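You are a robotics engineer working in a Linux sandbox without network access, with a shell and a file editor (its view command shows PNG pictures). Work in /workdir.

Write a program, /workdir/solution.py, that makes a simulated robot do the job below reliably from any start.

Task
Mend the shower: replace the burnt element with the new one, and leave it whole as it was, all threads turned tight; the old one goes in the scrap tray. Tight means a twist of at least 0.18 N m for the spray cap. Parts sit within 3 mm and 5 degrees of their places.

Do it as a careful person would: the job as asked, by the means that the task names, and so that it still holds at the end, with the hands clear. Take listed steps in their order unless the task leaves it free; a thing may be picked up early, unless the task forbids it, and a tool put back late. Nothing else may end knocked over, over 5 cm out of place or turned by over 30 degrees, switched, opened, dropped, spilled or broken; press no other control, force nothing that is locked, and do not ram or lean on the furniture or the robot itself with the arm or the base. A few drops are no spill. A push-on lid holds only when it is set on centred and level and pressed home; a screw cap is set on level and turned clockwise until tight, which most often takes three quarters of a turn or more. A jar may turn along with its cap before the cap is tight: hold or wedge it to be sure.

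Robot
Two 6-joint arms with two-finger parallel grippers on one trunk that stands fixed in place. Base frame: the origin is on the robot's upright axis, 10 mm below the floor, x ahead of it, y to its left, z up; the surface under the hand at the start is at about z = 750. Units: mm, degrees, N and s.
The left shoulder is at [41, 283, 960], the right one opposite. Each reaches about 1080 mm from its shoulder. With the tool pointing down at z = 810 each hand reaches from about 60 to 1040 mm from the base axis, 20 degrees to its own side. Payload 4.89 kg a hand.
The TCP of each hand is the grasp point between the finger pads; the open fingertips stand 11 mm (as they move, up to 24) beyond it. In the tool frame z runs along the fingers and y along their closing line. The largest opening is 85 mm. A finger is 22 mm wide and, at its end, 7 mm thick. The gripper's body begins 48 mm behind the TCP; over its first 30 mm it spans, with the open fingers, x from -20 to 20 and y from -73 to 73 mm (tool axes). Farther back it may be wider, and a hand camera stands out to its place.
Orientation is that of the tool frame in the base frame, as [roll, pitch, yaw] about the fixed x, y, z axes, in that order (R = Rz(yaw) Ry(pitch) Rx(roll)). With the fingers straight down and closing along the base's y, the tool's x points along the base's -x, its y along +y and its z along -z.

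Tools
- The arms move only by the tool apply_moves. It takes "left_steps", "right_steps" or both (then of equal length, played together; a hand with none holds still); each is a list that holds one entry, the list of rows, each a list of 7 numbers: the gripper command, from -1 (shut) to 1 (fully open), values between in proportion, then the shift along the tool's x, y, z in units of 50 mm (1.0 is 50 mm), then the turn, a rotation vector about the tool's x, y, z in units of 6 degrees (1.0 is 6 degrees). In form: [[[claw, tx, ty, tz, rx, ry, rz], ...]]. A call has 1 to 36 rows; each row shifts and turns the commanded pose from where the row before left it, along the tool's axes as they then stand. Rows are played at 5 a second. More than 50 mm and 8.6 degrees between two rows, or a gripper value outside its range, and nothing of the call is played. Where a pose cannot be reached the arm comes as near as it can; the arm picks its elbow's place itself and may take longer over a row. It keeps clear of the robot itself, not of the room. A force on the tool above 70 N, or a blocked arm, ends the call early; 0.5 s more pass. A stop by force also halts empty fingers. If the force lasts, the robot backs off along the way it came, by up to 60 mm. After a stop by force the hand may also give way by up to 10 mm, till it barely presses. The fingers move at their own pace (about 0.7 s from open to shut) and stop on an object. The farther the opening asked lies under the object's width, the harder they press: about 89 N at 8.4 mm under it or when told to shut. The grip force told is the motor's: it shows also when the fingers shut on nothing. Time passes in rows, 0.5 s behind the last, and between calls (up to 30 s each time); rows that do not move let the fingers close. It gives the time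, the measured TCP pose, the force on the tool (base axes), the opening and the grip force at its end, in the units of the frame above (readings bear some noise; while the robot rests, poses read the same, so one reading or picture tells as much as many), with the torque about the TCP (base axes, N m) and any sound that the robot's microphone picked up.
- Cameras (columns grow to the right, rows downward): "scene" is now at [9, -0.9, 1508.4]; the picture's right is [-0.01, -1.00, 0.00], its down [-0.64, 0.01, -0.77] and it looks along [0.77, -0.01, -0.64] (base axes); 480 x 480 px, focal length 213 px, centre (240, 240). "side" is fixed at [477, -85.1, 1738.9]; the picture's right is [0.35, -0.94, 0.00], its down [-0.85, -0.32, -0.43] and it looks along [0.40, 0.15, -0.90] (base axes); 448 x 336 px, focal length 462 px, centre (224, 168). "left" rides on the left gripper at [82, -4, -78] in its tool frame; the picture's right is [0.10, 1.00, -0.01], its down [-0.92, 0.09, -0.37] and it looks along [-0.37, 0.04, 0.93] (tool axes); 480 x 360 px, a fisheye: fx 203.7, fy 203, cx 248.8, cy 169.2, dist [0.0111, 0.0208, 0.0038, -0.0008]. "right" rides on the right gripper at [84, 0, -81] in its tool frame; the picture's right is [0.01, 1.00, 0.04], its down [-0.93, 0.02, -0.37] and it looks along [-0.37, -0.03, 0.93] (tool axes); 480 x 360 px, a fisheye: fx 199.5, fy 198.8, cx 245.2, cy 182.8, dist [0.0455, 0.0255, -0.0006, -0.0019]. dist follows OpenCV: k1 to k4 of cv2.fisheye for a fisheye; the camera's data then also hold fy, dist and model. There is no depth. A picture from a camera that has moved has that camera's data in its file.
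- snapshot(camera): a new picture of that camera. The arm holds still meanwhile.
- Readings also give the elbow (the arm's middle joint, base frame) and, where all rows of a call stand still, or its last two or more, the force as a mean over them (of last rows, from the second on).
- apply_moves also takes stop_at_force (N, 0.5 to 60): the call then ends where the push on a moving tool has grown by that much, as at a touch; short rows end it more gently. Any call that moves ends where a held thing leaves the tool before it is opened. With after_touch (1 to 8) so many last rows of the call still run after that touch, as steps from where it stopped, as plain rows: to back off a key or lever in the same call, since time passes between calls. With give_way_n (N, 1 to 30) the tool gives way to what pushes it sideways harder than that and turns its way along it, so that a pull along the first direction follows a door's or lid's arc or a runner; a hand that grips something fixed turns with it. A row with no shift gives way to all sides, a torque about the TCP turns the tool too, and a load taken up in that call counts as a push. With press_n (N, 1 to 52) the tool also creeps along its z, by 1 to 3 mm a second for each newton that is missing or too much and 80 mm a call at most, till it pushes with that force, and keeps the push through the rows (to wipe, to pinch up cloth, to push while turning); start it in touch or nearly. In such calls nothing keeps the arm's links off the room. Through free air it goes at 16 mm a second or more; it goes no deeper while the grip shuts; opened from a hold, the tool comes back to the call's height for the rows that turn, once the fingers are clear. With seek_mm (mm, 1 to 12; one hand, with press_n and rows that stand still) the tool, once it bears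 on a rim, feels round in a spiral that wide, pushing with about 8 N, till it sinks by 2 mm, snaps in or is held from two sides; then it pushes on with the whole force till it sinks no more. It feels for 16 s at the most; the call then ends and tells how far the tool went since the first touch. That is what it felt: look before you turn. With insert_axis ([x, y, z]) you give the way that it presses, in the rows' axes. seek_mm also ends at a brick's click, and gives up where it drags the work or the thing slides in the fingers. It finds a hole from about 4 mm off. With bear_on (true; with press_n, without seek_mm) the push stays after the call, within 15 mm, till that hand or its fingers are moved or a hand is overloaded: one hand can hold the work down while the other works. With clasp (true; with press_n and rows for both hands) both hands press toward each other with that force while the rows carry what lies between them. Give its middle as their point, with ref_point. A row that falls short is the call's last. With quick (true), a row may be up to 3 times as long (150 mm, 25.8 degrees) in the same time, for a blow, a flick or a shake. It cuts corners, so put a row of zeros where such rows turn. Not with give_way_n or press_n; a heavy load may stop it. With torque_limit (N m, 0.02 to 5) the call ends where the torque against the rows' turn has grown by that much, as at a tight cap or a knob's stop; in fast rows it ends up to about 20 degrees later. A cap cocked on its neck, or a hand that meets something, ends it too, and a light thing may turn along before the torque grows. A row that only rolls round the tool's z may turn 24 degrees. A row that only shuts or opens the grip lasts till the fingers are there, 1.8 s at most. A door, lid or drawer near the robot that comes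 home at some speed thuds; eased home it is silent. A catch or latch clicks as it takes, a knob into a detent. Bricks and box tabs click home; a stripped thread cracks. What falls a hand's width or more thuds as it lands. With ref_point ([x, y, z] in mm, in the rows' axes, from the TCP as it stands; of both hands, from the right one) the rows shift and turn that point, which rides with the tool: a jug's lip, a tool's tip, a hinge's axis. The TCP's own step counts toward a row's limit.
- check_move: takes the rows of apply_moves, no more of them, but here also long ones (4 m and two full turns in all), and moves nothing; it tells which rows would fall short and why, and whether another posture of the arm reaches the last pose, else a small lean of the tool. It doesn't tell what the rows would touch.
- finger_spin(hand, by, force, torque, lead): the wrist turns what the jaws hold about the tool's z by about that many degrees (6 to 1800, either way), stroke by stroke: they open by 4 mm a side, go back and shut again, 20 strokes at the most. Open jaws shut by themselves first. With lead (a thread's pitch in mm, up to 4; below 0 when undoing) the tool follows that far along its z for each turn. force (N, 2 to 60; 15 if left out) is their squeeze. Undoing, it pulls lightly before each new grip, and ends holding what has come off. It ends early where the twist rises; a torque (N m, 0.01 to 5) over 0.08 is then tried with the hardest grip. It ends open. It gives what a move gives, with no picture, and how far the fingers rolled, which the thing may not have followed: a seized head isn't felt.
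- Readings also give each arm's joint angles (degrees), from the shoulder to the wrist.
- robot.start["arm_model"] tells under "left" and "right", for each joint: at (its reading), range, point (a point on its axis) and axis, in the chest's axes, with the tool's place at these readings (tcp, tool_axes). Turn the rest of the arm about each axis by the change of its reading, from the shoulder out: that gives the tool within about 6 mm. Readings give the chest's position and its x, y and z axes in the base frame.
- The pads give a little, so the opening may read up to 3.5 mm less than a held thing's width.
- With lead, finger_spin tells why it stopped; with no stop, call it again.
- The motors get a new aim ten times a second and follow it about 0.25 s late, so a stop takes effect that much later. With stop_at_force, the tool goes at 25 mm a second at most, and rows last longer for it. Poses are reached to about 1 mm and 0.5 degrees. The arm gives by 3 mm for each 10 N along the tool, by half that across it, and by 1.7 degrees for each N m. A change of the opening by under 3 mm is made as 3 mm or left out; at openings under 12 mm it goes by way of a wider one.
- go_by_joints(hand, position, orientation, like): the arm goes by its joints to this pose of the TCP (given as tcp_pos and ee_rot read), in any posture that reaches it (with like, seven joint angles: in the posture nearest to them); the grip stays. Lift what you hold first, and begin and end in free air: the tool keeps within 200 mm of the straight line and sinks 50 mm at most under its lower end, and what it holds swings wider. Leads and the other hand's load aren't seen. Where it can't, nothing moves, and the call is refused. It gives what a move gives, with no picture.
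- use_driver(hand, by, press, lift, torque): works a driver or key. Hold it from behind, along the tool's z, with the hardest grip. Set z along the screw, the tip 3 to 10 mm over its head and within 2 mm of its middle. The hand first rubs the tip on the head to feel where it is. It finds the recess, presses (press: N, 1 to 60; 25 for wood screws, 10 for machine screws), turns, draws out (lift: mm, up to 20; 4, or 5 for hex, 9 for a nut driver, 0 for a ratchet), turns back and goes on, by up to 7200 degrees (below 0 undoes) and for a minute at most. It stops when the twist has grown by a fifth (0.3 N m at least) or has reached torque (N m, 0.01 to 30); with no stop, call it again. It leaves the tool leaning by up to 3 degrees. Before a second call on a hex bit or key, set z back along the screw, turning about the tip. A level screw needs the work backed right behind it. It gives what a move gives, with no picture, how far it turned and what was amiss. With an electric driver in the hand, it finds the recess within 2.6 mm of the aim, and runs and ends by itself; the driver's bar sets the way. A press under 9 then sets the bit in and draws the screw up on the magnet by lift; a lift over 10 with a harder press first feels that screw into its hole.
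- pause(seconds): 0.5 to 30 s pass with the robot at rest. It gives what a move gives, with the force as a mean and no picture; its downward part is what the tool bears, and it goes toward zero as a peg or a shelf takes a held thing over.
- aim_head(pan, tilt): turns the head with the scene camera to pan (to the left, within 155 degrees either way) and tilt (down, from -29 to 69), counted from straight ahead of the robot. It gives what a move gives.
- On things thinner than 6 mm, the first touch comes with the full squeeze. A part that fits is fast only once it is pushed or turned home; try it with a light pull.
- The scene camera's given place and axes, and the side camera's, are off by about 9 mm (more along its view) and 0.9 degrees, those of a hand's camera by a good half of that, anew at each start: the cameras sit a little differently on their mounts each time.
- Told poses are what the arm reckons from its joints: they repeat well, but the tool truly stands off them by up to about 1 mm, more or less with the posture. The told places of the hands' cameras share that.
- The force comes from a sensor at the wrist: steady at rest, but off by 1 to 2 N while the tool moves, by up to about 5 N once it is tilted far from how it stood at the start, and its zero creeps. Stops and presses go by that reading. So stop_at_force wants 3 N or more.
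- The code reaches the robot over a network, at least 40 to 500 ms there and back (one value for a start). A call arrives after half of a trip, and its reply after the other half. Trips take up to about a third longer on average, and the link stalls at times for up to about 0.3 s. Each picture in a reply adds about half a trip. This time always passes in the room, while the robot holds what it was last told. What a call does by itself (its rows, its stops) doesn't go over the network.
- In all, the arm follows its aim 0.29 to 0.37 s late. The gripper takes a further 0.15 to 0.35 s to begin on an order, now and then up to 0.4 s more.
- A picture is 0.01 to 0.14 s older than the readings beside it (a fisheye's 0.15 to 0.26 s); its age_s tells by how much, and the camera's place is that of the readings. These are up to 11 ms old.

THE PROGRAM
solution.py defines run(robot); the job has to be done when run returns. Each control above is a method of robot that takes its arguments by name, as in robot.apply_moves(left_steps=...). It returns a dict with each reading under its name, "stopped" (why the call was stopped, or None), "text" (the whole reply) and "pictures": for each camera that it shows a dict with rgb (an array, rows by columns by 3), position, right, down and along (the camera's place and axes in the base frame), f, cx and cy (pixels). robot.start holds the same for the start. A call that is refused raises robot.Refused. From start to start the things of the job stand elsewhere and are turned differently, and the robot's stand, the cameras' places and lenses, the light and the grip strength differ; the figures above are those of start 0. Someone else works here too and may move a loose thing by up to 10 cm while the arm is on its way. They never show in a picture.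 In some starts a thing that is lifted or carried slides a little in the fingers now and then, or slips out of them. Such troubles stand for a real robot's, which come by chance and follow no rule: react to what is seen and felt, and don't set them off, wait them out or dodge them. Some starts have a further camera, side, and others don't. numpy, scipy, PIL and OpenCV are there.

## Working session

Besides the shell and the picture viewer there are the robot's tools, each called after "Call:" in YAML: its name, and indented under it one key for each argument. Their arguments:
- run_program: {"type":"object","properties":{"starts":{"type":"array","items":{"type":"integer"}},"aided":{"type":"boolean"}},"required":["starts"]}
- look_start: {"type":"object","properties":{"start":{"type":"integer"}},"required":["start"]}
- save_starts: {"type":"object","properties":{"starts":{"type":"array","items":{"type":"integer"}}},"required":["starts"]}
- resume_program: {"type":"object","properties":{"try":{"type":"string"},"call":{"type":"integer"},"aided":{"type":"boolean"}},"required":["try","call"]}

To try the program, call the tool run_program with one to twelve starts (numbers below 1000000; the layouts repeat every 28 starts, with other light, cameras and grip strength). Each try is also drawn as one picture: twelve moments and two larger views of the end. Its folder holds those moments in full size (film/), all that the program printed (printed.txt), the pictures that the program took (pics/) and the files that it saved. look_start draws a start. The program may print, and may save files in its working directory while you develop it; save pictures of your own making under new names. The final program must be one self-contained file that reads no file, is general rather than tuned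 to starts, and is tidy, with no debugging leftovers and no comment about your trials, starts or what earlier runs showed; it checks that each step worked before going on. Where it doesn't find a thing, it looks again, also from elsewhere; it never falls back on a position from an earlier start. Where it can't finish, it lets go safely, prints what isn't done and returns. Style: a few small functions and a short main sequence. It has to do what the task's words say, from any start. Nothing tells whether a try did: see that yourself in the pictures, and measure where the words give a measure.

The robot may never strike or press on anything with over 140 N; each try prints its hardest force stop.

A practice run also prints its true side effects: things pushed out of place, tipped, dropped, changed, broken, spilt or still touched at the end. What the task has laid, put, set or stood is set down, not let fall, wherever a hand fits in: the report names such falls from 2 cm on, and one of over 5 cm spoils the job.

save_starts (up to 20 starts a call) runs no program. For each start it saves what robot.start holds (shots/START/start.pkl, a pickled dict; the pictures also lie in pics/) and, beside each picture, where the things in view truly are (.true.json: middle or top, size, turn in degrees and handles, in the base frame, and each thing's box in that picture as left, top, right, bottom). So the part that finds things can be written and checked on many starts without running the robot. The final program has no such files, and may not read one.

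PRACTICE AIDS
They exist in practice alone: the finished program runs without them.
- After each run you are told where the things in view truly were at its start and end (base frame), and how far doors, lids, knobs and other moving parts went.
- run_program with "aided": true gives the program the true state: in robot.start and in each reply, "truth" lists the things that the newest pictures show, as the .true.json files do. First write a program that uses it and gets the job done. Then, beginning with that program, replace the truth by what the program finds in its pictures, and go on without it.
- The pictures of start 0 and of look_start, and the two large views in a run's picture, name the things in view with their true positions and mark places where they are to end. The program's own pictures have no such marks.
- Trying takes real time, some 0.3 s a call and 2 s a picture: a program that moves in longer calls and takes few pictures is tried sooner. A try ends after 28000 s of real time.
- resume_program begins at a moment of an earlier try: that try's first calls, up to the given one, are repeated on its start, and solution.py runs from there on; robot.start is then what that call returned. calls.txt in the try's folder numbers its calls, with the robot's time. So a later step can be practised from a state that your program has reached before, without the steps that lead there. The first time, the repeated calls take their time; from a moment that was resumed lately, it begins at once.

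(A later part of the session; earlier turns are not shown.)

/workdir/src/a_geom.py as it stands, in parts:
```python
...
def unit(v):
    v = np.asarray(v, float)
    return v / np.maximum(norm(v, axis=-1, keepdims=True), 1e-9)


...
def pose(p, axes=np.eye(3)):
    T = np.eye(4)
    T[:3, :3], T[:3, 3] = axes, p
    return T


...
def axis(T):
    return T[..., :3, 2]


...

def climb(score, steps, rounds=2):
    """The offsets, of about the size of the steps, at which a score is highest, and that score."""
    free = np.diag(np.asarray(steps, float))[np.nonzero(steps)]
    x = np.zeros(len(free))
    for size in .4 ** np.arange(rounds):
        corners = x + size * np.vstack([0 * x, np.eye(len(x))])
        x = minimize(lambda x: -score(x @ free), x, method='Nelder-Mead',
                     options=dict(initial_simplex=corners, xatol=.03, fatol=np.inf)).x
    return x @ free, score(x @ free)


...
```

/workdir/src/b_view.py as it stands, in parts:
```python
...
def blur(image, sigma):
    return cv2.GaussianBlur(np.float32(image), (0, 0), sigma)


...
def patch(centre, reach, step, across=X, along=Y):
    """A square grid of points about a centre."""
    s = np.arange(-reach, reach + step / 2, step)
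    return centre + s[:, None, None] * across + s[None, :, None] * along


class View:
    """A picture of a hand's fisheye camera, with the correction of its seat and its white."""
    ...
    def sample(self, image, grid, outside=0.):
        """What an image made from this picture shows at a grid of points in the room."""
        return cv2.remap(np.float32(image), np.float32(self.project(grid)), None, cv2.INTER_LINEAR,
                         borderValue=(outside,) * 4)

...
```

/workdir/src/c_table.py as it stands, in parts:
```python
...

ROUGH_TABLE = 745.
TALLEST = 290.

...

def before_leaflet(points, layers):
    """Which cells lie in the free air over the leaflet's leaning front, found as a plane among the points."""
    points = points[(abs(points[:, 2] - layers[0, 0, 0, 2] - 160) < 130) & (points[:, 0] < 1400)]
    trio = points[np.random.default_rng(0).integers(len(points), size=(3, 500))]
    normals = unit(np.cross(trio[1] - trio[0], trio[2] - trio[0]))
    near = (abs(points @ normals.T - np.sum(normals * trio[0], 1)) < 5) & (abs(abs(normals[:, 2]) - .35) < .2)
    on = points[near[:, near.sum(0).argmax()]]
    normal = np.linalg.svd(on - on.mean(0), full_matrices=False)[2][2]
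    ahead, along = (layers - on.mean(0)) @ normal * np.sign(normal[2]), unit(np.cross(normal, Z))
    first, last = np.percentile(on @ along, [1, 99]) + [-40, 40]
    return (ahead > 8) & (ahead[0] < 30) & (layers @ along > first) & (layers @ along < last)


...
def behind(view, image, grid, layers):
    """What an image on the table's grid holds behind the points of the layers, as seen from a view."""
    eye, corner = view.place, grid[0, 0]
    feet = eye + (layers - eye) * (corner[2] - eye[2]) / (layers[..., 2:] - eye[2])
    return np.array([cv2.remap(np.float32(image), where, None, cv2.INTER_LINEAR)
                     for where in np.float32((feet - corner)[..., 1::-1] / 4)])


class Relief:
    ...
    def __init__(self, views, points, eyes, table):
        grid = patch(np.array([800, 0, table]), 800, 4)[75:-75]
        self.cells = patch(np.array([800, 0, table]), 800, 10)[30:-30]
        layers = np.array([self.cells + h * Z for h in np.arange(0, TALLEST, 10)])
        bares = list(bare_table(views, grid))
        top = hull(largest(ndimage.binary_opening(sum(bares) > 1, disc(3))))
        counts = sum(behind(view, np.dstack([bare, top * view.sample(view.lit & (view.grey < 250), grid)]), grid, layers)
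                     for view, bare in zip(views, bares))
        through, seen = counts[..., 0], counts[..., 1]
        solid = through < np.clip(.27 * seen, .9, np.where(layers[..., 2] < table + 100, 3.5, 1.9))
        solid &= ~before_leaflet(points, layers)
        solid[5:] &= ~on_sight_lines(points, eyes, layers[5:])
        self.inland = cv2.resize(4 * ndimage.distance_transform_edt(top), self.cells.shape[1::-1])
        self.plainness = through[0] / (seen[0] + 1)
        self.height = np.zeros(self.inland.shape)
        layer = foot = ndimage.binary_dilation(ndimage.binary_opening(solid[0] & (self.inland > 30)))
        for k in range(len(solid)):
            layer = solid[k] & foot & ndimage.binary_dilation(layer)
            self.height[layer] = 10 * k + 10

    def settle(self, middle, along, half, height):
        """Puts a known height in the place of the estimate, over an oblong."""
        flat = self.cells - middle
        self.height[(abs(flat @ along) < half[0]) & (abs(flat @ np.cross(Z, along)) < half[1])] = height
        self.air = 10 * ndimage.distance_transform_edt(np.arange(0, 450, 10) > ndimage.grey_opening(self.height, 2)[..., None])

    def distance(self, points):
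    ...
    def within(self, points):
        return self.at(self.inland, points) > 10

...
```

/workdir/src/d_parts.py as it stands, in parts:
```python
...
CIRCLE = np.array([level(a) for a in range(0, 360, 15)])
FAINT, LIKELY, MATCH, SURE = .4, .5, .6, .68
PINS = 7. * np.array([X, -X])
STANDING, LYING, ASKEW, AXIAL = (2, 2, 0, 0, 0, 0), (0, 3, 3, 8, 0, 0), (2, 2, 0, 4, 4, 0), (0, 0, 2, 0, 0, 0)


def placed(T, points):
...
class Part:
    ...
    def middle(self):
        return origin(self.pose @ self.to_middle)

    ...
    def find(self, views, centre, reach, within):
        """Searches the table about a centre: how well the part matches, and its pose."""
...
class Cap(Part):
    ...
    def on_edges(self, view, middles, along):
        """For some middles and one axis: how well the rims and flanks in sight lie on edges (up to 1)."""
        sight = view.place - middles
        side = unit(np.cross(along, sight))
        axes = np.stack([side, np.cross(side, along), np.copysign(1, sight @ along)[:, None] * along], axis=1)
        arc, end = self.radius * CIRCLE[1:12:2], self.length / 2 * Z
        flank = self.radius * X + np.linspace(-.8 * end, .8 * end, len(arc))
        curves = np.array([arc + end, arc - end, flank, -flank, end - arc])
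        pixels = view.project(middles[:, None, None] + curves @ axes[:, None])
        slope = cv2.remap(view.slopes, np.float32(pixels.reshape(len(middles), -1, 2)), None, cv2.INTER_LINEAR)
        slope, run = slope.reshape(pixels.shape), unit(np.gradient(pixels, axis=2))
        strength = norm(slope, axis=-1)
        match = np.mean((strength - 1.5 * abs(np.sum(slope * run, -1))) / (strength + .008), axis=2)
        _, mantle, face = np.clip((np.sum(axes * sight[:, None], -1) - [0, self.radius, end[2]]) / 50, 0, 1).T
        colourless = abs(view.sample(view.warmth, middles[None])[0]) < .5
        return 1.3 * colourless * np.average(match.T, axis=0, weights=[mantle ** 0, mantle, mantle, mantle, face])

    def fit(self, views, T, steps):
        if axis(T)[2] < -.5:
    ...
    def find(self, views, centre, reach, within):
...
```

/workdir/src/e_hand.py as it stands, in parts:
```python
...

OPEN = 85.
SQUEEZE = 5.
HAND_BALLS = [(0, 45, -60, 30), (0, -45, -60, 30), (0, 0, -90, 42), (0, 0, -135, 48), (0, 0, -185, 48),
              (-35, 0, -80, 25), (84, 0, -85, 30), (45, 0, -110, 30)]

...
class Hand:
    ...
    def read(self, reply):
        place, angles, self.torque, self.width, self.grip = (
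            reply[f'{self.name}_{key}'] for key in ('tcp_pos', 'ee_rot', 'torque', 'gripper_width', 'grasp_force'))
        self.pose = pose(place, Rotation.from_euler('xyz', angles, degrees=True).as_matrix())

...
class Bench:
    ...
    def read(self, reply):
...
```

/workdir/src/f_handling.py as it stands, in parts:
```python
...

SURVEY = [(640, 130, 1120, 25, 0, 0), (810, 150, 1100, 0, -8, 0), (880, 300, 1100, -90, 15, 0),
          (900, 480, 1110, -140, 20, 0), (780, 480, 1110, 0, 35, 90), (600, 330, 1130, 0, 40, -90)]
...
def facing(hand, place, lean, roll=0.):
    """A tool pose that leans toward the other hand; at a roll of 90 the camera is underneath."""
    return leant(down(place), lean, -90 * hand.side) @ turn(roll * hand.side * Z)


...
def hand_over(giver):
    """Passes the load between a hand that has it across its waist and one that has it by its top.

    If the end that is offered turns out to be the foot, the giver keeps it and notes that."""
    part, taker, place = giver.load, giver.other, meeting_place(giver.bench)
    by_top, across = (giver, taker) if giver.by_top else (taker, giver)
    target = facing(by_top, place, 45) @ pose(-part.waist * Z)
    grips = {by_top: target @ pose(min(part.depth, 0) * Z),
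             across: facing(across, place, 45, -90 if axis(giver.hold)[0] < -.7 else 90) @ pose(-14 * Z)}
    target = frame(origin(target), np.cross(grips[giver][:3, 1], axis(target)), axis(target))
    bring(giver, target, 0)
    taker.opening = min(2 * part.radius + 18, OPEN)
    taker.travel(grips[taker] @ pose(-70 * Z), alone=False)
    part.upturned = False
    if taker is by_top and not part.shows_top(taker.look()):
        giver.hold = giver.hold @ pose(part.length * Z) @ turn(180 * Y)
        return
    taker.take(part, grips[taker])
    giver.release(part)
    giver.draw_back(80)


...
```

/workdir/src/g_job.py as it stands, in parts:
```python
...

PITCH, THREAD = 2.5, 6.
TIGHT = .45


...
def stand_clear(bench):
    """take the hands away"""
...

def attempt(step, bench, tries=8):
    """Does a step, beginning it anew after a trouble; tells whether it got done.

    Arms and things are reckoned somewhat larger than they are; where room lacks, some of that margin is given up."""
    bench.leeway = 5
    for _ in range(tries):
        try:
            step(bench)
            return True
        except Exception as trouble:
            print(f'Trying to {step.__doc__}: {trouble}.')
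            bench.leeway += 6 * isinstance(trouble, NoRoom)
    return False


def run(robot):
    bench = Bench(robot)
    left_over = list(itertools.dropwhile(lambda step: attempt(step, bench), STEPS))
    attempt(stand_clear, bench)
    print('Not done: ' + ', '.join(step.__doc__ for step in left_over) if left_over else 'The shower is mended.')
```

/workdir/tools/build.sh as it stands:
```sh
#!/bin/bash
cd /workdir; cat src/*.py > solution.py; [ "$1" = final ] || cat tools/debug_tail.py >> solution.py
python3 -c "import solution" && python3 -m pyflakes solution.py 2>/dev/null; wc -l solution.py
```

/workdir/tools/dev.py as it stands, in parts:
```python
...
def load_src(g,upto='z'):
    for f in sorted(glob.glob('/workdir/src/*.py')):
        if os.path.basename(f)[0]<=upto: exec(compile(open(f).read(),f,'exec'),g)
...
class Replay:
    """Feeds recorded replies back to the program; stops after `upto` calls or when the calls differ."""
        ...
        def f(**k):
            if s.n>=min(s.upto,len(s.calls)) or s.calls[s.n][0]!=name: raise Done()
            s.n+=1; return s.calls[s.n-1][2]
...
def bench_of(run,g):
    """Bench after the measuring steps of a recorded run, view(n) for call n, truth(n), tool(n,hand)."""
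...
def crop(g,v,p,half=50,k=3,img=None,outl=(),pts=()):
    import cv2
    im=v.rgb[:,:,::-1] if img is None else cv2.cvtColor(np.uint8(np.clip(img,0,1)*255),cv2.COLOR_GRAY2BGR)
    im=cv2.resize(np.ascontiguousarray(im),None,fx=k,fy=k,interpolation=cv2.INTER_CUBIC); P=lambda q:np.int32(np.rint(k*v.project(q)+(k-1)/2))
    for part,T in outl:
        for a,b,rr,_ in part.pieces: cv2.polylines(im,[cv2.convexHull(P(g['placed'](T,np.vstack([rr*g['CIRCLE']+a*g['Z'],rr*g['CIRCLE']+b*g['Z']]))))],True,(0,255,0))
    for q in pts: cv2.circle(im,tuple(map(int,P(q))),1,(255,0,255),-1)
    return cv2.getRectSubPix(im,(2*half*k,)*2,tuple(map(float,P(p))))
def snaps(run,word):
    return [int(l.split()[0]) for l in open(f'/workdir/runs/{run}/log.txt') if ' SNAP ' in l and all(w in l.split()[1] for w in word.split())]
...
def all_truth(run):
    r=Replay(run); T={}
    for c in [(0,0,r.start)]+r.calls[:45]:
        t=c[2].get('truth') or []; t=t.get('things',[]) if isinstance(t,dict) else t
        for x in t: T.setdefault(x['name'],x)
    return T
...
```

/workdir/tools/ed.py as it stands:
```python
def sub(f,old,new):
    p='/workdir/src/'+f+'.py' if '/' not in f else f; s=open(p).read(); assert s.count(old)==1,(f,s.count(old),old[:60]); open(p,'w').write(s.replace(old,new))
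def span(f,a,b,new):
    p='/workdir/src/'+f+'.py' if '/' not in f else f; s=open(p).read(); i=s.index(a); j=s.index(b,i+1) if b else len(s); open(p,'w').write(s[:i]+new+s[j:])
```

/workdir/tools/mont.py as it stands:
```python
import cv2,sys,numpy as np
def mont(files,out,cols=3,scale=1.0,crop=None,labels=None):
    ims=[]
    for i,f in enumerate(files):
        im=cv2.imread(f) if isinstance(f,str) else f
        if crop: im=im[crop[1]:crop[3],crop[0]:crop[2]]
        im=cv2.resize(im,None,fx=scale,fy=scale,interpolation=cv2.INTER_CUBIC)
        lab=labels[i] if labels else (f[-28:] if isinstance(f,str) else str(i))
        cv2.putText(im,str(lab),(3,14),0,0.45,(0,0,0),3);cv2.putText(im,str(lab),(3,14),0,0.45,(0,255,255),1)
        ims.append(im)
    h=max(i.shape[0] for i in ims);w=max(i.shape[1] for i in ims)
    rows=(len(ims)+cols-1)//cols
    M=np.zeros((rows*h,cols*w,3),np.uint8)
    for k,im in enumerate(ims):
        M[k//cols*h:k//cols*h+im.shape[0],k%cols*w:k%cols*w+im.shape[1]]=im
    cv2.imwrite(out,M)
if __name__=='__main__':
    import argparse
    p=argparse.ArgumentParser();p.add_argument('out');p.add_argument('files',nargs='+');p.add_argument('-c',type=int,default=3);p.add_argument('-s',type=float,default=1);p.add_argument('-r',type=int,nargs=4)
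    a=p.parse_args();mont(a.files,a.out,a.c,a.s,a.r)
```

```bash
cd /workdir && cat > exp/t_beak.py <<'E'
import sys; sys.path.insert(0,'tools')
from dev import *
import cv2
g={}; load_src(g)
rows=[]
for run in ('033_start54','033_start73','033_start77'):
    b,view,truth,tool=bench_of(run,g); T=all_truth(run); t=[x for n,x in T.items() if 'beaker' in n][0]; c=np.array(t['centre']); print(run,c,t.get('size'))
    V=[view(n) for n in snaps(run,'survey')]
    V=sorted(V,key=lambda v:np.linalg.norm(v.place-c))[:6]
    rows.append(np.hstack([crop(g,v,c,40,3) for v in V]))
cv2.imwrite('v/a.png',np.vstack(rows))
E
python3 exp/t_beak.py
```

```text
033_start54 [569. 628. 789.] [68.0, 66.0, 90.0]
033_start73 [ 651. -163.  787.] [68.0, 66.0, 90.0]
033_start77 [711.  83. 777.] [68.0, 66.0, 90.0]
```

View /workdir/v/a.png

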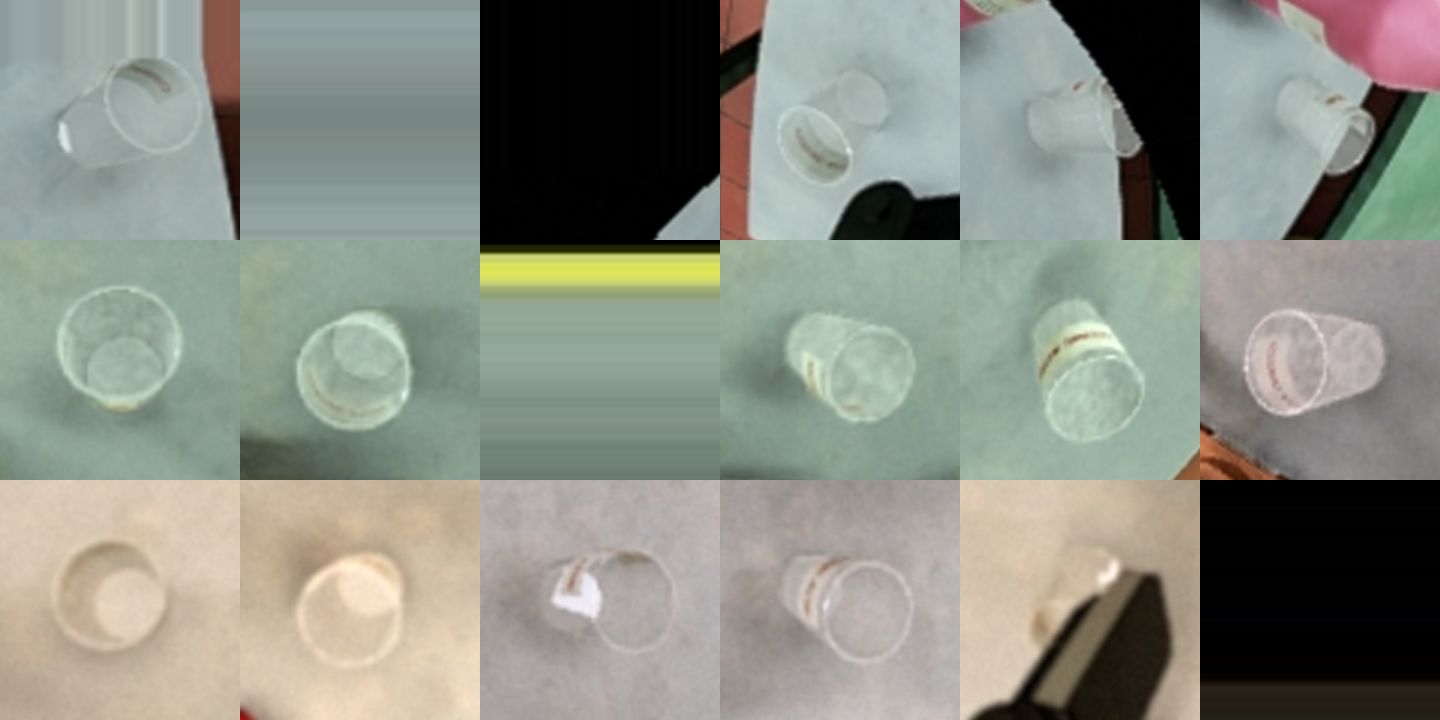

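```bash
cd /workdir && ls cache | wc -l; ls rcache | wc -l; ls runs/*/cal.pkl | wc -l; cat > exp/mk_vcache.py <<'E'
import sys; sys.path.insert(0,'tools')
from dev import *
from multiprocessing import Pool
g={}; load_src(g); g['cv2'].setNumThreads(1)
os.makedirs('vcache',exist_ok=True)
def job(run):
    if os.path.exists(f'vcache/{run}.pkl'): return
    r=Replay(run); b=g['Bench'](r); d=pickle.load(open(f'rcache/{run}.pkl','rb'))
    pics=[list(c[2]['pictures'].items())[0] for c in r.calls if c[0]=='snapshot'][:12]+[(n,r.start['pictures'][n]) for n in('left','right')]
    V=[g['View'](p,b.mounts[int(c=='right')],b.hands[int(c=='right')].white) for c,p in pics]
    for k,h in enumerate(b.hands): h.white[:]=np.median([g['on_table'](v,v.rgb) for v in V[:12][k::2]],axis=0)
    g['calibrate'](V,b.mounts)
    pickle.dump((pics,b.mounts,[h.white for h in b.hands],d['cells'][0,0,2],d['truth'],d['height'],d['inland']),open(f'vcache/{run}.pkl','wb'))
Pool(2).map(job,[f[7:-4] for f in sorted(glob.glob('rcache/*.pkl'))],1)
E
time python3 exp/mk_vcache.py; ls vcache | wc -l
```

```text
23
64
95
64
real	3m54.502s
user	6m6.003s
sys	0m8.283s
```

```bash
cd /workdir && cat > exp/t_rim.py <<'E'
import sys; sys.path.insert(0,'tools')
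from dev import *
from multiprocessing import Pool
load_src(globals()); cv2.setNumThreads(1)
def spot_rim(views, table, within):
    """Searches over the table for the thin ring that is all that shows of a clear beaker: its strength and middle."""
    shades = [np.log(view.grey + 10) for view in views]
    lines = [np.dstack([np.tanh(abs(blur(s, .8) - blur(s, 1.6)) / .015) * view.lit, view.lit]) for view, s in zip(views, shades)]
    out, found = norm(patch(0 * Z, 48, 2), axis=-1), []
    for z in table + np.arange(78, 104, 4):
        grid = patch(np.array([800, 0, z]), 760, 2)[140:-140]
        both = sum(view.sample(line, grid) / norm(grid - view.place, axis=-1, keepdims=True) ** 2 for view, line in zip(views, lines))
        image = np.float32(both[..., 0] / (both[..., 1] + 3e-6))
        for radius in (31, 33, 35):
            ring, near = abs(out - radius) < 1.5, abs(abs(out - radius) - 8) < 3
            match = cv2.filter2D(image, -1, ring / ring.sum() - near / near.sum())
            found.append((match.max(), grid.reshape(-1, 3)[match.argmax()], radius))
    return max(found, key=lambda f: f[0])
def job(f):
    pics,M,W,table,T,H,inl=pickle.load(open(f,'rb')); V=[View(p,M[int(c=='right')],W[int(c=='right')]) for c,p in pics]
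    t0=time.time(); m,p,r=spot_rim(V,table,None); dt=time.time()-t0
    n,t=min(((n,t) for n,t in T.items() if 'centre' in t),key=lambda x:norm((x[1]['centre']-p)[:2]))
    return any('beaker' in n for n in T),round(float(m),2),f.split('start')[1][:-4],n[:8],int(norm((t['centre']-p)[:2])),int(p[2]-table),r,round(dt)
o=Pool(2).map(job,sorted(glob.glob('vcache/*.pkl')),1)
o=sorted(o)[::-1]
for x in o[:22]: print(*x)
E
time python3 exp/t_rim.py
```

```text
True 0.31 50 citric a 2 90 33 5
True 0.3 28 citric a 0 90 33 5
True 0.28 56 citric a 2 90 33 5
True 0.25 73 citric a 3 94 35 7
True 0.25 54 hand soa 80 102 31 6
True 0.24 76 citric a 0 90 33 6
True 0.24 33 citric a 1 90 33 6
True 0.22 47 citric a 1 90 33 5
True 0.21 77 citric a 1 90 33 6
True 0.19 70 citric a 4 90 35 8
False 0.26 65 scrap tr 583 86 33 6
False 0.23 68 scrap tr 420 82 33 7
False 0.21 45 hand tor 361 94 35 5
False 0.2 61 hand soa 379 102 35 7
False 0.19 72 tallow t 219 94 35 6
False 0.19 51 hand soa 338 98 31 6
False 0.19 29 wooden b 420 90 31 5
False 0.19 21 wooden b 540 98 31 6
False 0.19 14 hair cre 556 90 31 7
False 0.18 75 hand soa 403 98 33 6
False 0.18 53 scrap tr 536 102 33 5
False 0.18 52 hand soa 279 86 31 5
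real	3m22.323s
user	5m10.233s
sys	0m30.548s
```

```bash
cd /workdir && python3 - <<'E'
import re
s=open('exp/t_rim.py').read()
a=s.index("def spot_rim"); b=s.index("def job")
s=s[:a]+'''def spot_rim(views, table, within):
    """Searches over the table for the thin ring that is all that shows of a clear beaker: its strength and middle."""
    shades = [np.log(view.grey + 10) for view in views]
    lines = [np.dstack([np.tanh(abs(blur(s, .8) - blur(s, 1.6)) / .015) * view.lit, view.lit]) for view, s in zip(views, shades)]
    flat, found = patch(0 * Z, 48, 2), []
    out = abs(norm(flat, axis=-1) - 33)
    arcs = [((out < 2) & arc, (abs(out - 9) < 3) & arc) for arc in (unit(flat) @ way > .7 for way in CIRCLE[::6])]
    for z in table + np.arange(81, 100, 3):
        grid = patch(np.array([800, 0, z]), 760, 2)[140:-140]
        both = sum(view.sample(line, grid) / norm(grid - view.place, axis=-1, keepdims=True) ** 2 for view, line in zip(views, lines))
        image = np.float32(both[..., 0] / (both[..., 1] + 3e-6))
        match = within(grid) * np.min([cv2.filter2D(image, -1, on / on.sum() - off / off.sum()) for on, off in arcs], axis=0)
        found.append((match.max(), grid.reshape(-1, 3)[match.argmax()], 33))
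    return max(found, key=lambda f: f[0])
'''+s[b:].replace("spot_rim(V,table,None)","spot_rim(V,table,lambda p:ndimage.map_coordinates(inl,np.moveaxis(p-[300,-800,0],-1,0)[:2]/10,order=1)>10)")
open('exp/t_rim.py','w').write(s)
E
time python3 exp/t_rim.py
```

```text
True 0.29 50 citric a 1 90 33 7
True 0.28 56 citric a 2 90 33 6
True 0.26 28 citric a 2 93 33 7
True 0.24 73 citric a 1 93 33 6
True 0.23 33 citric a 1 87 33 7
True 0.22 54 hand soa 92 81 33 6
True 0.21 47 citric a 1 93 33 6
True 0.19 77 citric a 1 87 33 6
True 0.19 76 citric a 0 90 33 6
True 0.17 70 citric a 2 90 33 7
False 0.11 42 hand tor 37 96 33 6
False 0.11 31 leaflet 73 81 33 6
False 0.1 72 tallow t 354 99 33 6
False 0.1 44 dish soa 2 84 33 6
False 0.09 82 dish soa 3 93 33 6
False 0.09 79 new elem 383 84 33 6
False 0.09 78 hand soa 69 84 33 7
False 0.09 71 new elem 308 93 33 6
False 0.09 65 dish soa 1 99 33 6
False 0.09 64 scrap tr 349 87 33 6
False 0.09 59 leaflet 74 81 33 6
False 0.09 58 dish soa 420 81 33 6
real	3m20.732s
user	5m27.515s
sys	0m28.083s
```

```bash
cd /workdir && python3 - <<'E'
import sys; sys.path.insert(0,'tools')
from ed import *
sub('src/c_table.py','''def before_leaflet(''','''def glass_rims(views, table):
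    """The middles of thin level rings over the table: all that shows of a clear beaker."""
    shades, flat = [np.log(view.grey + 10) for view in views], patch(0 * Z, 48, 2)
    lines = [np.dstack([np.tanh(abs(blur(shade, .8) - blur(shade, 1.6)) / .015) * view.lit, view.lit])
             for view, shade in zip(views, shades)]
    off = abs(norm(flat, axis=-1) - 33)
    arcs = [(arc & (off < 2), arc & (abs(off - 9) < 3)) for arc in (unit(flat) @ way > .7 for way in (X, Y, -X, -Y))]
    for height in range(81, 100, 3):
        grid = patch(np.array([800, 0, table + height]), 760, 2)[140:-140]
        strength, weight = cv2.split(sum(view.sample(line, grid) / norm(grid - view.place, axis=-1, keepdims=True) ** 2
                                         for view, line in zip(views, lines)))
        image = strength / (weight + 3e-6)
        match = [cv2.filter2D(image, -1, on / on.sum() - beside / beside.sum()) for on, beside in arcs]
        yield from grid[np.min(match, axis=0) > .13]


def before_leaflet(''')
E
cat > exp/t_rim2.py <<'E'
import sys; sys.path.insert(0,'tools')
from dev import *
from multiprocessing import Pool
load_src(globals()); cv2.setNumThreads(1)
def job(f):
    pics,M,W,table,T,H,inl=pickle.load(open(f,'rb')); V=[View(p,M[int(c=='right')],W[int(c=='right')]) for c,p in pics]
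    P=np.array(list(glass_rims(V,table))).reshape(-1,3)
    I=ndimage.map_coordinates(inl,np.moveaxis(P-[300,-800,0],-1,0)[:2]/10,order=1)
    P,I=P[I>10],I[I>10]
    B=[t['centre'] for n,t in T.items() if 'beaker' in n]
    ok=norm((P-B[0])[:,:2],axis=1)<10 if B else np.zeros(len(P),bool)
    if B or len(P): return f.split('start')[1][:-4],len(B),int(ok.sum()),np.c_[P[~ok],I[~ok]].astype(int).tolist()[:4]
for x in Pool(2).map(job,sorted(glob.glob('vcache/*.pkl')),1):
    if x: print(*x)
E
time python3 exp/t_rim2.py
```

```text
33 1 40 []
28 1 107 []
47 1 65 []
56 1 82 []
50 1 97 []
70 1 28 []
54 1 29 [[434, 564, 825, 18], [434, 566, 825, 16], [434, 568, 825, 15], [436, 564, 825, 19]]
73 1 70 []
76 1 52 []
77 1 23 []
real	3m19.636s
user	5m17.927s
sys	0m11.956s
```

```bash
cd /workdir && python3 - <<'E'
import sys; sys.path.insert(0,'tools')
from ed import *
sub('src/c_table.py','''            self.height[layer] = 10 * k + 10
''','''            self.height[layer] = 10 * k + 10
        self.glass = np.zeros(self.inland.shape)
        for rim in glass_rims(views, table):
            self.glass[(norm((self.cells - rim)[..., :2], axis=-1) < 38) & (self.inland > 0)] = 100
''')
sub('src/c_table.py','''        self.air = 10 * ndimage.distance_transform_edt(np.arange(0, 450, 10) > ndimage.grey_opening(self.height, 2)[..., None])
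''','''        self.height = np.maximum(self.height, self.glass)
        above = np.arange(0, 450, 10) > ndimage.grey_opening(self.height, 2)[..., None]
        self.air = 10 * ndimage.distance_transform_edt(above)
''')
sub('src/f_handling.py','''    target = facing(by_top, place, 45) @ pose(-part.waist * Z)
''','''    lean = 45 if giver.by_top else np.degrees(np.arccos(axis(giver.hold)[2])) / 2
    target = facing(by_top, place, lean) @ pose(-part.waist * Z)
''')
sub('src/f_handling.py','facing(across, place, 45, -90','facing(across, place, lean, -90')
E
grep -h -A3 'pick/take/grasp/jaws' runs/03[23]*/log.txt | grep -E 'fit_element.*grasp' | sed -E 's/.*jaws ([LR]) 3 (\[[^]]*\] \[[^]]*\]).*/\1 \2/; s/ +/ /g' | head -40; grep -h 'inspect' runs/03[23]*/log.txt | grep -v SNAP | sed -E 's/.*ax\[(.*)\]/\1/' | awk '$3<40{printf "%s ", $3}'
```

```text
147 t350 fit_element/fetch/take_up/pick/take/grasp/jaws L 3 [ 730. -197.6 772.7] [173. -3.3 62.1] F [ 0.4 -0.1 0.5] Tz 0.0 w 23.2 g 19.8 
170 t398 fit_element/fetch/take_up/pick/take/grasp/jaws L 3 [ 732.8 -214.8 772.4] [169.2 -5.1 64.7] F [-0.2 0.4 0.6] Tz -0.02 w 22.8 g 19.3 
155 t387 fit_element/fetch/take_up/pick/take/grasp/jaws R 3 [788.6 -48.1 771.3] [ 179.8 0. -161.1] F [ 0.3 0.2 -0.3] Tz 0.01 w 20.7 g 17.5 
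144 t336 fit_element/fetch/take_up/pick/take/grasp/jaws L 3 [ 784.1 -193.9 775.7] [171.2 18.3 153. ] F [-1. 0.4 2.5] Tz -0.02 w 20.4 g 30.2 
224 t470 fit_element/fetch/take_up/pick/take/grasp/jaws L 3 [ 507.5 -135.7 770.3] [179.8 0.1 29.6] F [-0.4 -0.1 0.2] Tz 0.01 w 20.0 g 21.5 
154 t368 fit_element/fetch/take_up/pick/take/grasp/jaws R 3 [788.7 126.5 769.7] [-179.2 3.9 -102.1] F [ 0.1 -0.7 -0.9] Tz 0.0 w 21.2 g 24.4 
170 t393 fit_element/fetch/take_up/pick/take/grasp/jaws R 3 [ 964.3 -344.2 776.9] [-171.8 13.9 -59.8] F [-1. 0.9 1.4] Tz -0.07 w 21.2 g 17.0 
198 t449 fit_element/fetch/take_up/pick/take/grasp/jaws L 3 [718.2 166.4 772.8] [179.8 0.1 179. ] F [0.6 0. 0.6] Tz -0.01 w 21.2 g 19.4 
169 t392 fit_element/fetch/take_up/pick/take/grasp/jaws L 3 [ 682.5 -279.2 769.9] [-161. 6. -105.9] F [0.4 0.7 1.3] Tz -0.02 w 21.1 g 24.5 
139 t352 fit_element/fetch/take_up/pick/take/grasp/jaws R 3 [ 819.2 -178.1 758. ] [-179.2 3.8 164. ] F [-0.7 0.2 -0.3] Tz 0.02 w 19.9 g 18.9 
139 t343 fit_element/fetch/take_up/pick/take/grasp/jaws R 3 [ 957.1 -218.1 766.6] [ 179.3 4.2 -127.4] F [-0.5 0.6 1.1] Tz 0.0 w 22.0 g 24.3 
156 t399 fit_element/fetch/take_up/pick/take/grasp/jaws R 3 [ 740.5 -153.9 777.5] [175.9 0.2 120. ] F [ 0. -0.2 2. ] Tz -0.01 w 22.8 g 20.5 
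142 t346 fit_element/fetch/take_up/pick/take/grasp/jaws R 3 [ 876. -139.8 758.3] [-180. 0.2 -171.7] F [-0.2 -0.3 -0.2] Tz 0.0 w 20.4 g 28.5 
148 t356 fit_element/fetch/take_up/pick/take/grasp/jaws R 3 [ 770.6 -327.7 774.4] [-177.6 15.8 -21.6] F [ 0.4 -0.7 -0.1] Tz 0.0 w 22.4 g 18.5 
175 t408 fit_element/fetch/take_up/pick/take/grasp/jaws L 3 [597.3 -21. 771.8] [-179.9 -0.1 -141.2] F [ 0.2 -0.5 -0.5] Tz 0.03 w 20.8 g 17.9 
137 t323 fit_element/fetch/take_up/pick/take/grasp/jaws R 3 [806.9 -2. 771.8] [179.9 -0.2 161.9] F [0.4 0.1 0.8] Tz -0.02 w 22.8 g 18.8 
145 t357 fit_element/fetch/take_up/pick/take/grasp/jaws R 3 [783.8 -50.1 773.9] [ 177.1 15.7 -161. ] F [ 0. 0.7 -0.4] Tz -0.02 w 22.3 g 20.0 
145 t360 fit_element/fetch/take_up/pick/take/grasp/jaws R 3 [746.2 66. 773.5] [-172.4 3.2 -114.1] F [-0.6 0.6 1. ] Tz -0.02 w 20.8 g 27.4 
143 t332 fit_element/fetch/take_up/pick/take/grasp/jaws L 3 [ 723.3 -276. 763.6] [-179.7 16.5 179.9] F [-1.2 -0.9 0.1] Tz 0.04 w 24.0 g 57.6 
175 t460 fit_element/fetch/take_up/pick/take/grasp/jaws R 3 [ 982. -383.8 775.5] [179.2 3.9 104.8] F [-0.3 -0.7 0.6] Tz -0.05 w 22.4 g 19.8 
202 t521 fit_element/fetch/take_up/pick/take/grasp/jaws L 3 [ 599.1 -138. 775. ] [-180. -0.1 179.8] F [-1. -0.2 0. ] Tz -0.01 w 22.4 g 22.9 
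257 t644 fit_element/fetch/take_up/pick/take/grasp/jaws L 3 [500.5 -90. 773.1] [179.9 -0.4 100.7] F [-1. -0.3 0.5] Tz -0.02 w 23.1 g 21.9 
139 t341 fit_element/fetch/take_up/pick/take/grasp/jaws R 3 [ 880.6 -393.4 761.1] [-176. -1.1 133.4] F [-0.6 0.2 2.8] Tz 0.0 w 20.7 g 18.7 
168 t403 fit_element/fetch/take_up/pick/take/grasp/jaws L 3 [729. 165.9 760.2] [180. 0.3 120.3] F [ 0.1 -0.1 -0.1] Tz 0.03 w 21.2 g 18.4 
184 t446 fit_element/fetch/take_up/pick/take/grasp/jaws R 3 [ 733.3 -198.5 774. ] [170. 6.4 60.4] F [0. 0.2 1.1] Tz 0.0 w 23.3 g 19.8 
213 t503 fit_element/fetch/take_up/pick/take/grasp/jaws L 3 [ 567.5 -106.7 768.6] [180. 0.3 178.6] F [-0.6 0.7 -0.7] Tz 0.02 w 22.8 g 15.0 
138 t367 fit_element/fetch/take_up/pick/take/grasp/jaws R 3 [ 776.2 -393.8 778. ] [ 161.3 6.7 -161.1] F [-0.2 0.5 0. ] Tz -0.02 w 23.6 g 17.9 
168 t434 fit_element/fetch/take_up/pick/take/grasp/jaws L 3 [630. 75.6 772.4] [-179.9 0.1 -179.1] F [-0.4 0. 0. ] Tz 0.01 w 23.6 g 18.4 
147 t375 fit_element/fetch/take_up/pick/take/grasp/jaws R 3 [ 783.8 -448. 782. ] [166.5 -8.6 119.3] F [-0.5 0.3 -0.4] Tz -0.01 w 22.8 g 17.1 
175 t435 fit_element/fetch/take_up/pick/take/grasp/jaws L 3 [ 691.6 -107.7 776.8] [-179.9 -0.3 50.2] F [-0.3 -0.1 -0.4] Tz 0.0 w 22.8 g 17.4 
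146 t379 fit_element/fetch/take_up/pick/take/grasp/jaws L 3 [ 750.9 -343.4 767.6] [165.1 -33.1 -3.5] F [-1.4 0.2 2.5] Tz 0.07 w 22.9 g 25.7 
140 t334 fit_element/fetch/take_up/pick/take/grasp/jaws R 3 [781.7 -52. 774.3] [ 176.6 15.8 -161.6] F [-0.1 -0.2 0.8] Tz 0.05 w 20.8 g 19.1 
136 t368 fit_element/fetch/take_up/pick/take/grasp/jaws R 3 [ 818.6 -351.8 760.9] [-178.2 -16.3 -155.7] F [-0.4 -0.1 3.6] Tz 0.0 w 20.3 g 42.9 
165 t441 fit_element/fetch/take_up/pick/take/grasp/jaws L 3 [632.8 101.2 758.5] [-179.8 0.2 0.3] F [ 0.3 -0.2 0.3] Tz 0.02 w 20.3 g 34.4 
2.8 -4.8 -24.4 -5. -8.4 -17.2 -3.8 -9.6 4.4 -8.7 -4.6 1.7 -18.8 -4.9 -3.8 -18.7 2.4 -19.8 -8.1 -4.1 -2.7 -3.6 -5.6 -10.6 -3.5 -10.9 -1.8 -9.1 -5.1 -21.6 -16.1 12.3 -4. 
```

```bash
cd /workdir && python3 - <<'E'
import sys; sys.path.insert(0,'tools')
from ed import *
span('src/g_job.py','def attempt(','def run(','''def attempt(step, bench, tries=10):
    """Does a step, beginning it anew after a trouble, and with empty hands after every third; tells if it got done.

    Arms and things are reckoned somewhat larger than they are; where room lacks, some of that margin is given up."""
    bench.leeway = 5
    for failures in range(tries):
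        try:
            if failures and failures % 3 == 0:
                stand_clear(bench)
            step(bench)
            return True
        except Exception as trouble:
            print(f'Trying to {step.__doc__}: {trouble}.')
            bench.leeway = min(bench.leeway + 6 * isinstance(trouble, NoRoom), 35)
    return False


''')
E
tail -30 src/g_job.py; awk 'length>120{print FILENAME": "FNR": "$0}' src/*.py; grep -n 'lambda f' src/*.py | cut -c1-150; cat tools/ed.py
```

```text
        if hand.pose[2, 3] < ROUGH_TABLE + TALLEST:
            hand.rest()


STEPS = (survey_table, measure_shower, remove_cap, remove_cup, scrap_burnt, measure_socket,
         fit_element, fit_cup, fit_cap, tighten_cap)


def attempt(step, bench, tries=10):
    """Does a step, beginning it anew after a trouble, and with empty hands after every third; tells if it got done.

    Arms and things are reckoned somewhat larger than they are; where room lacks, some of that margin is given up."""
    bench.leeway = 5
    for failures in range(tries):
        try:
            if failures and failures % 3 == 0:
                stand_clear(bench)
            step(bench)
            return True
        except Exception as trouble:
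            print(f'Trying to {step.__doc__}: {trouble}.')
            bench.leeway = min(bench.leeway + 6 * isinstance(trouble, NoRoom), 35)
    return False


def run(robot):
    bench = Bench(robot)
    left_over = list(itertools.dropwhile(lambda step: attempt(step, bench), STEPS))
    attempt(stand_clear, bench)
    print('Not done: ' + ', '.join(step.__doc__ for step in left_over) if left_over else 'The shower is mended.')
src/c_table.py: 149:         counts = sum(behind(view, np.dstack([bare, top * view.sample(view.lit & (view.grey < 250), grid)]), grid, layers)
src/d_parts.py: 107:         views = sorted(views, key=lambda v: norm(v.place - middle) / (v.sample(v.lit, patch(middle, 30, 10)).mean() + .01))
src/e_hand.py: 90:         """Feels its way to a pose with the open fingers, narrower if they meet something, and shuts them on the part."""
src/g_job.py: 197:     bench.parts = bench.cap, bench.cup, bench.burnt, bench.new = [kind(size) for kind in (Cap, Cup, BurntElement, Element)]
src/c_table.py:84:    return max(found, key=lambda f: f[0])
src/d_parts.py:85:        return max((self.fit(views, T @ pose(shift * Z), AXIAL) for shift in shifts), key=lambda f: f[0])
src/d_parts.py:99:        return max(found, key=lambda f: f[0])[1]
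src/d_parts.py:108:        return max((self.fit(views[:3], *guess) for guess in guesses), key=lambda f: f[0])
src/d_parts.py:207:        return max(found, key=lambda f: f[0])
src/d_parts.py:221:    return max(found, key=lambda f: f[0])
def sub(f,old,new):
    p='/workdir/src/'+f+'.py' if '/' not in f else f; s=open(p).read(); assert s.count(old)==1,(f,s.count(old),old[:60]); open(p,'w').write(s.replace(old,new))
def span(f,a,b,new):
    p='/workdir/src/'+f+'.py' if '/' not in f else f; s=open(p).read(); i=s.index(a); j=s.index(b,i+1) if b else len(s); open(p,'w').write(s[:i]+new+s[j:])
```

```bash
cd /workdir && cp -r src src_v5 && python3 - <<'E'
import sys,re,glob; sys.path.insert(0,'tools')
from ed import *
sub('a_geom','''def climb(''','''def best_of(finds):
    """Of some tuples that begin with how well they match, the best."""
    return max(finds, key=lambda find: find[0])


def climb(''')
for f in ('c_table','d_parts'):
    p=f'src/{f}.py'; s=open(p).read()
    s=s.replace('max(found, key=lambda f: f[0])','best_of(found)')
    s=re.sub(r'max\(\((.*)\), key=lambda f: f\[0\]\)',r'best_of(\1)',s); open(p,'w').write(s)
sub('c_table','''        counts = sum(behind(view, np.dstack([bare, top * view.sample(view.lit & (view.grey < 250), grid)]), grid, layers)
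                     for view, bare in zip(views, bares))
''','''        shown = [top * view.sample(view.lit & (view.grey < 250), grid) for view in views]
        counts = sum(behind(view, np.dstack(masks), grid, layers) for view, *masks in zip(views, bares, shown))
''')
sub('d_parts','''        views = sorted(views, key=lambda v: norm(v.place - middle) / (v.sample(v.lit, patch(middle, 30, 10)).mean() + .01))
''','''        around = patch(middle, 30, 10)
        views = sorted(views, key=lambda v: norm(v.place - middle) / (v.sample(v.lit, around).mean() + .01))
''')
sub('d_parts','''        _, mantle, face = np.clip((np.sum(axes * sight[:, None], -1) - [0, self.radius, end[2]]) / 50, 0, 1).T
        colourless = abs(view.sample(view.warmth, middles[None])[0]) < .5
        return 1.3 * colourless * np.average(match.T, axis=0, weights=[mantle ** 0, mantle, mantle, mantle, face])
''','''        _, mantle, face = np.clip((np.sum(axes * sight[:, None], -1) - [0, self.radius, end[2]]) / 50, 0, 1).T
        in_sight = [np.ones(len(middles)), mantle, mantle, mantle, face]
        colourless = abs(view.sample(view.warmth, middles[None])[0]) < .5
        return 1.3 * colourless * np.average(match.T, axis=0, weights=in_sight)
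''')
sub('e_hand','''"""Feels its way to a pose with the open fingers, narrower if they meet something, and shuts them on the part."""''','''"""Feels its way to a pose with open fingers, narrower if they meet something, and shuts them on the part."""''')
sub('g_job','''    bench.parts = bench.cap, bench.cup, bench.burnt, bench.new = [kind(size) for kind in (Cap, Cup, BurntElement, Element)]
''','''    bench.parts = [kind(size) for kind in (Cap, Cup, BurntElement, Element)]
    bench.cap, bench.cup, bench.burnt, bench.new = bench.parts
''')
sub('g_job','''PITCH, THREAD = 2.5, 6.
TIGHT = .45
''','''PITCH, THREAD = 2.5, 6.  # of the cap's thread: its lead per turn and its length
TIGHT = .45  # N m; well over the 0.18 that is asked
''')
sub('f_handling','''SURVEY = [''','''# The left hand's poses for the survey (x, y, z, yaw, lean, toward); the right hand mirrors them.
SURVEY = [''')
sub('e_hand','''OPEN = 85.
SQUEEZE = 5.
HAND_BALLS''','''OPEN = 85.
SQUEEZE = 5.  # how far under a part's width the jaws are told to close
# Balls (x, y, z, radius) that cover the gripper's body and its camera.
HAND_BALLS''')
sub('d_parts','''FAINT, LIKELY, MATCH, SURE = .4, .5, .6, .68
PINS = 7. * np.array([X, -X])
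STANDING,''','''PINS = 7. * np.array([X, -X])
FAINT, LIKELY, MATCH, SURE = .4, .5, .6, .68  # grades of agreement between a part and a picture
# The shifts and turns that are left free when a pose is fitted.
STANDING,''')
sub('c_table','''ROUGH_TABLE = 745.
TALLEST = 290.''','''ROUGH_TABLE = 745.  # where the search for the table's height begins
TALLEST = 290.  # how high things on the table are taken to be at the most''')
E
tools/build.sh; python3 - <<'E'
import ast,re
s=''.join(open(f).read() for f in sorted(__import__('glob').glob('/workdir/src/*.py')))
t=ast.parse(s)
for n in ast.walk(t):
    if isinstance(n,(ast.FunctionDef,ast.ClassDef)) and len(re.findall(r'\b'+n.name+r'\b',s))<2: print('unused',n.name)
for n in t.body:
    if isinstance(n,ast.Assign):
        for x in ast.walk(n.targets[0]):
            if isinstance(x,ast.Name) and len(re.findall(r'\b'+x.id+r'\b',s))<2: print('unused',x.id)
E
```

```text
1656 solution.py
```

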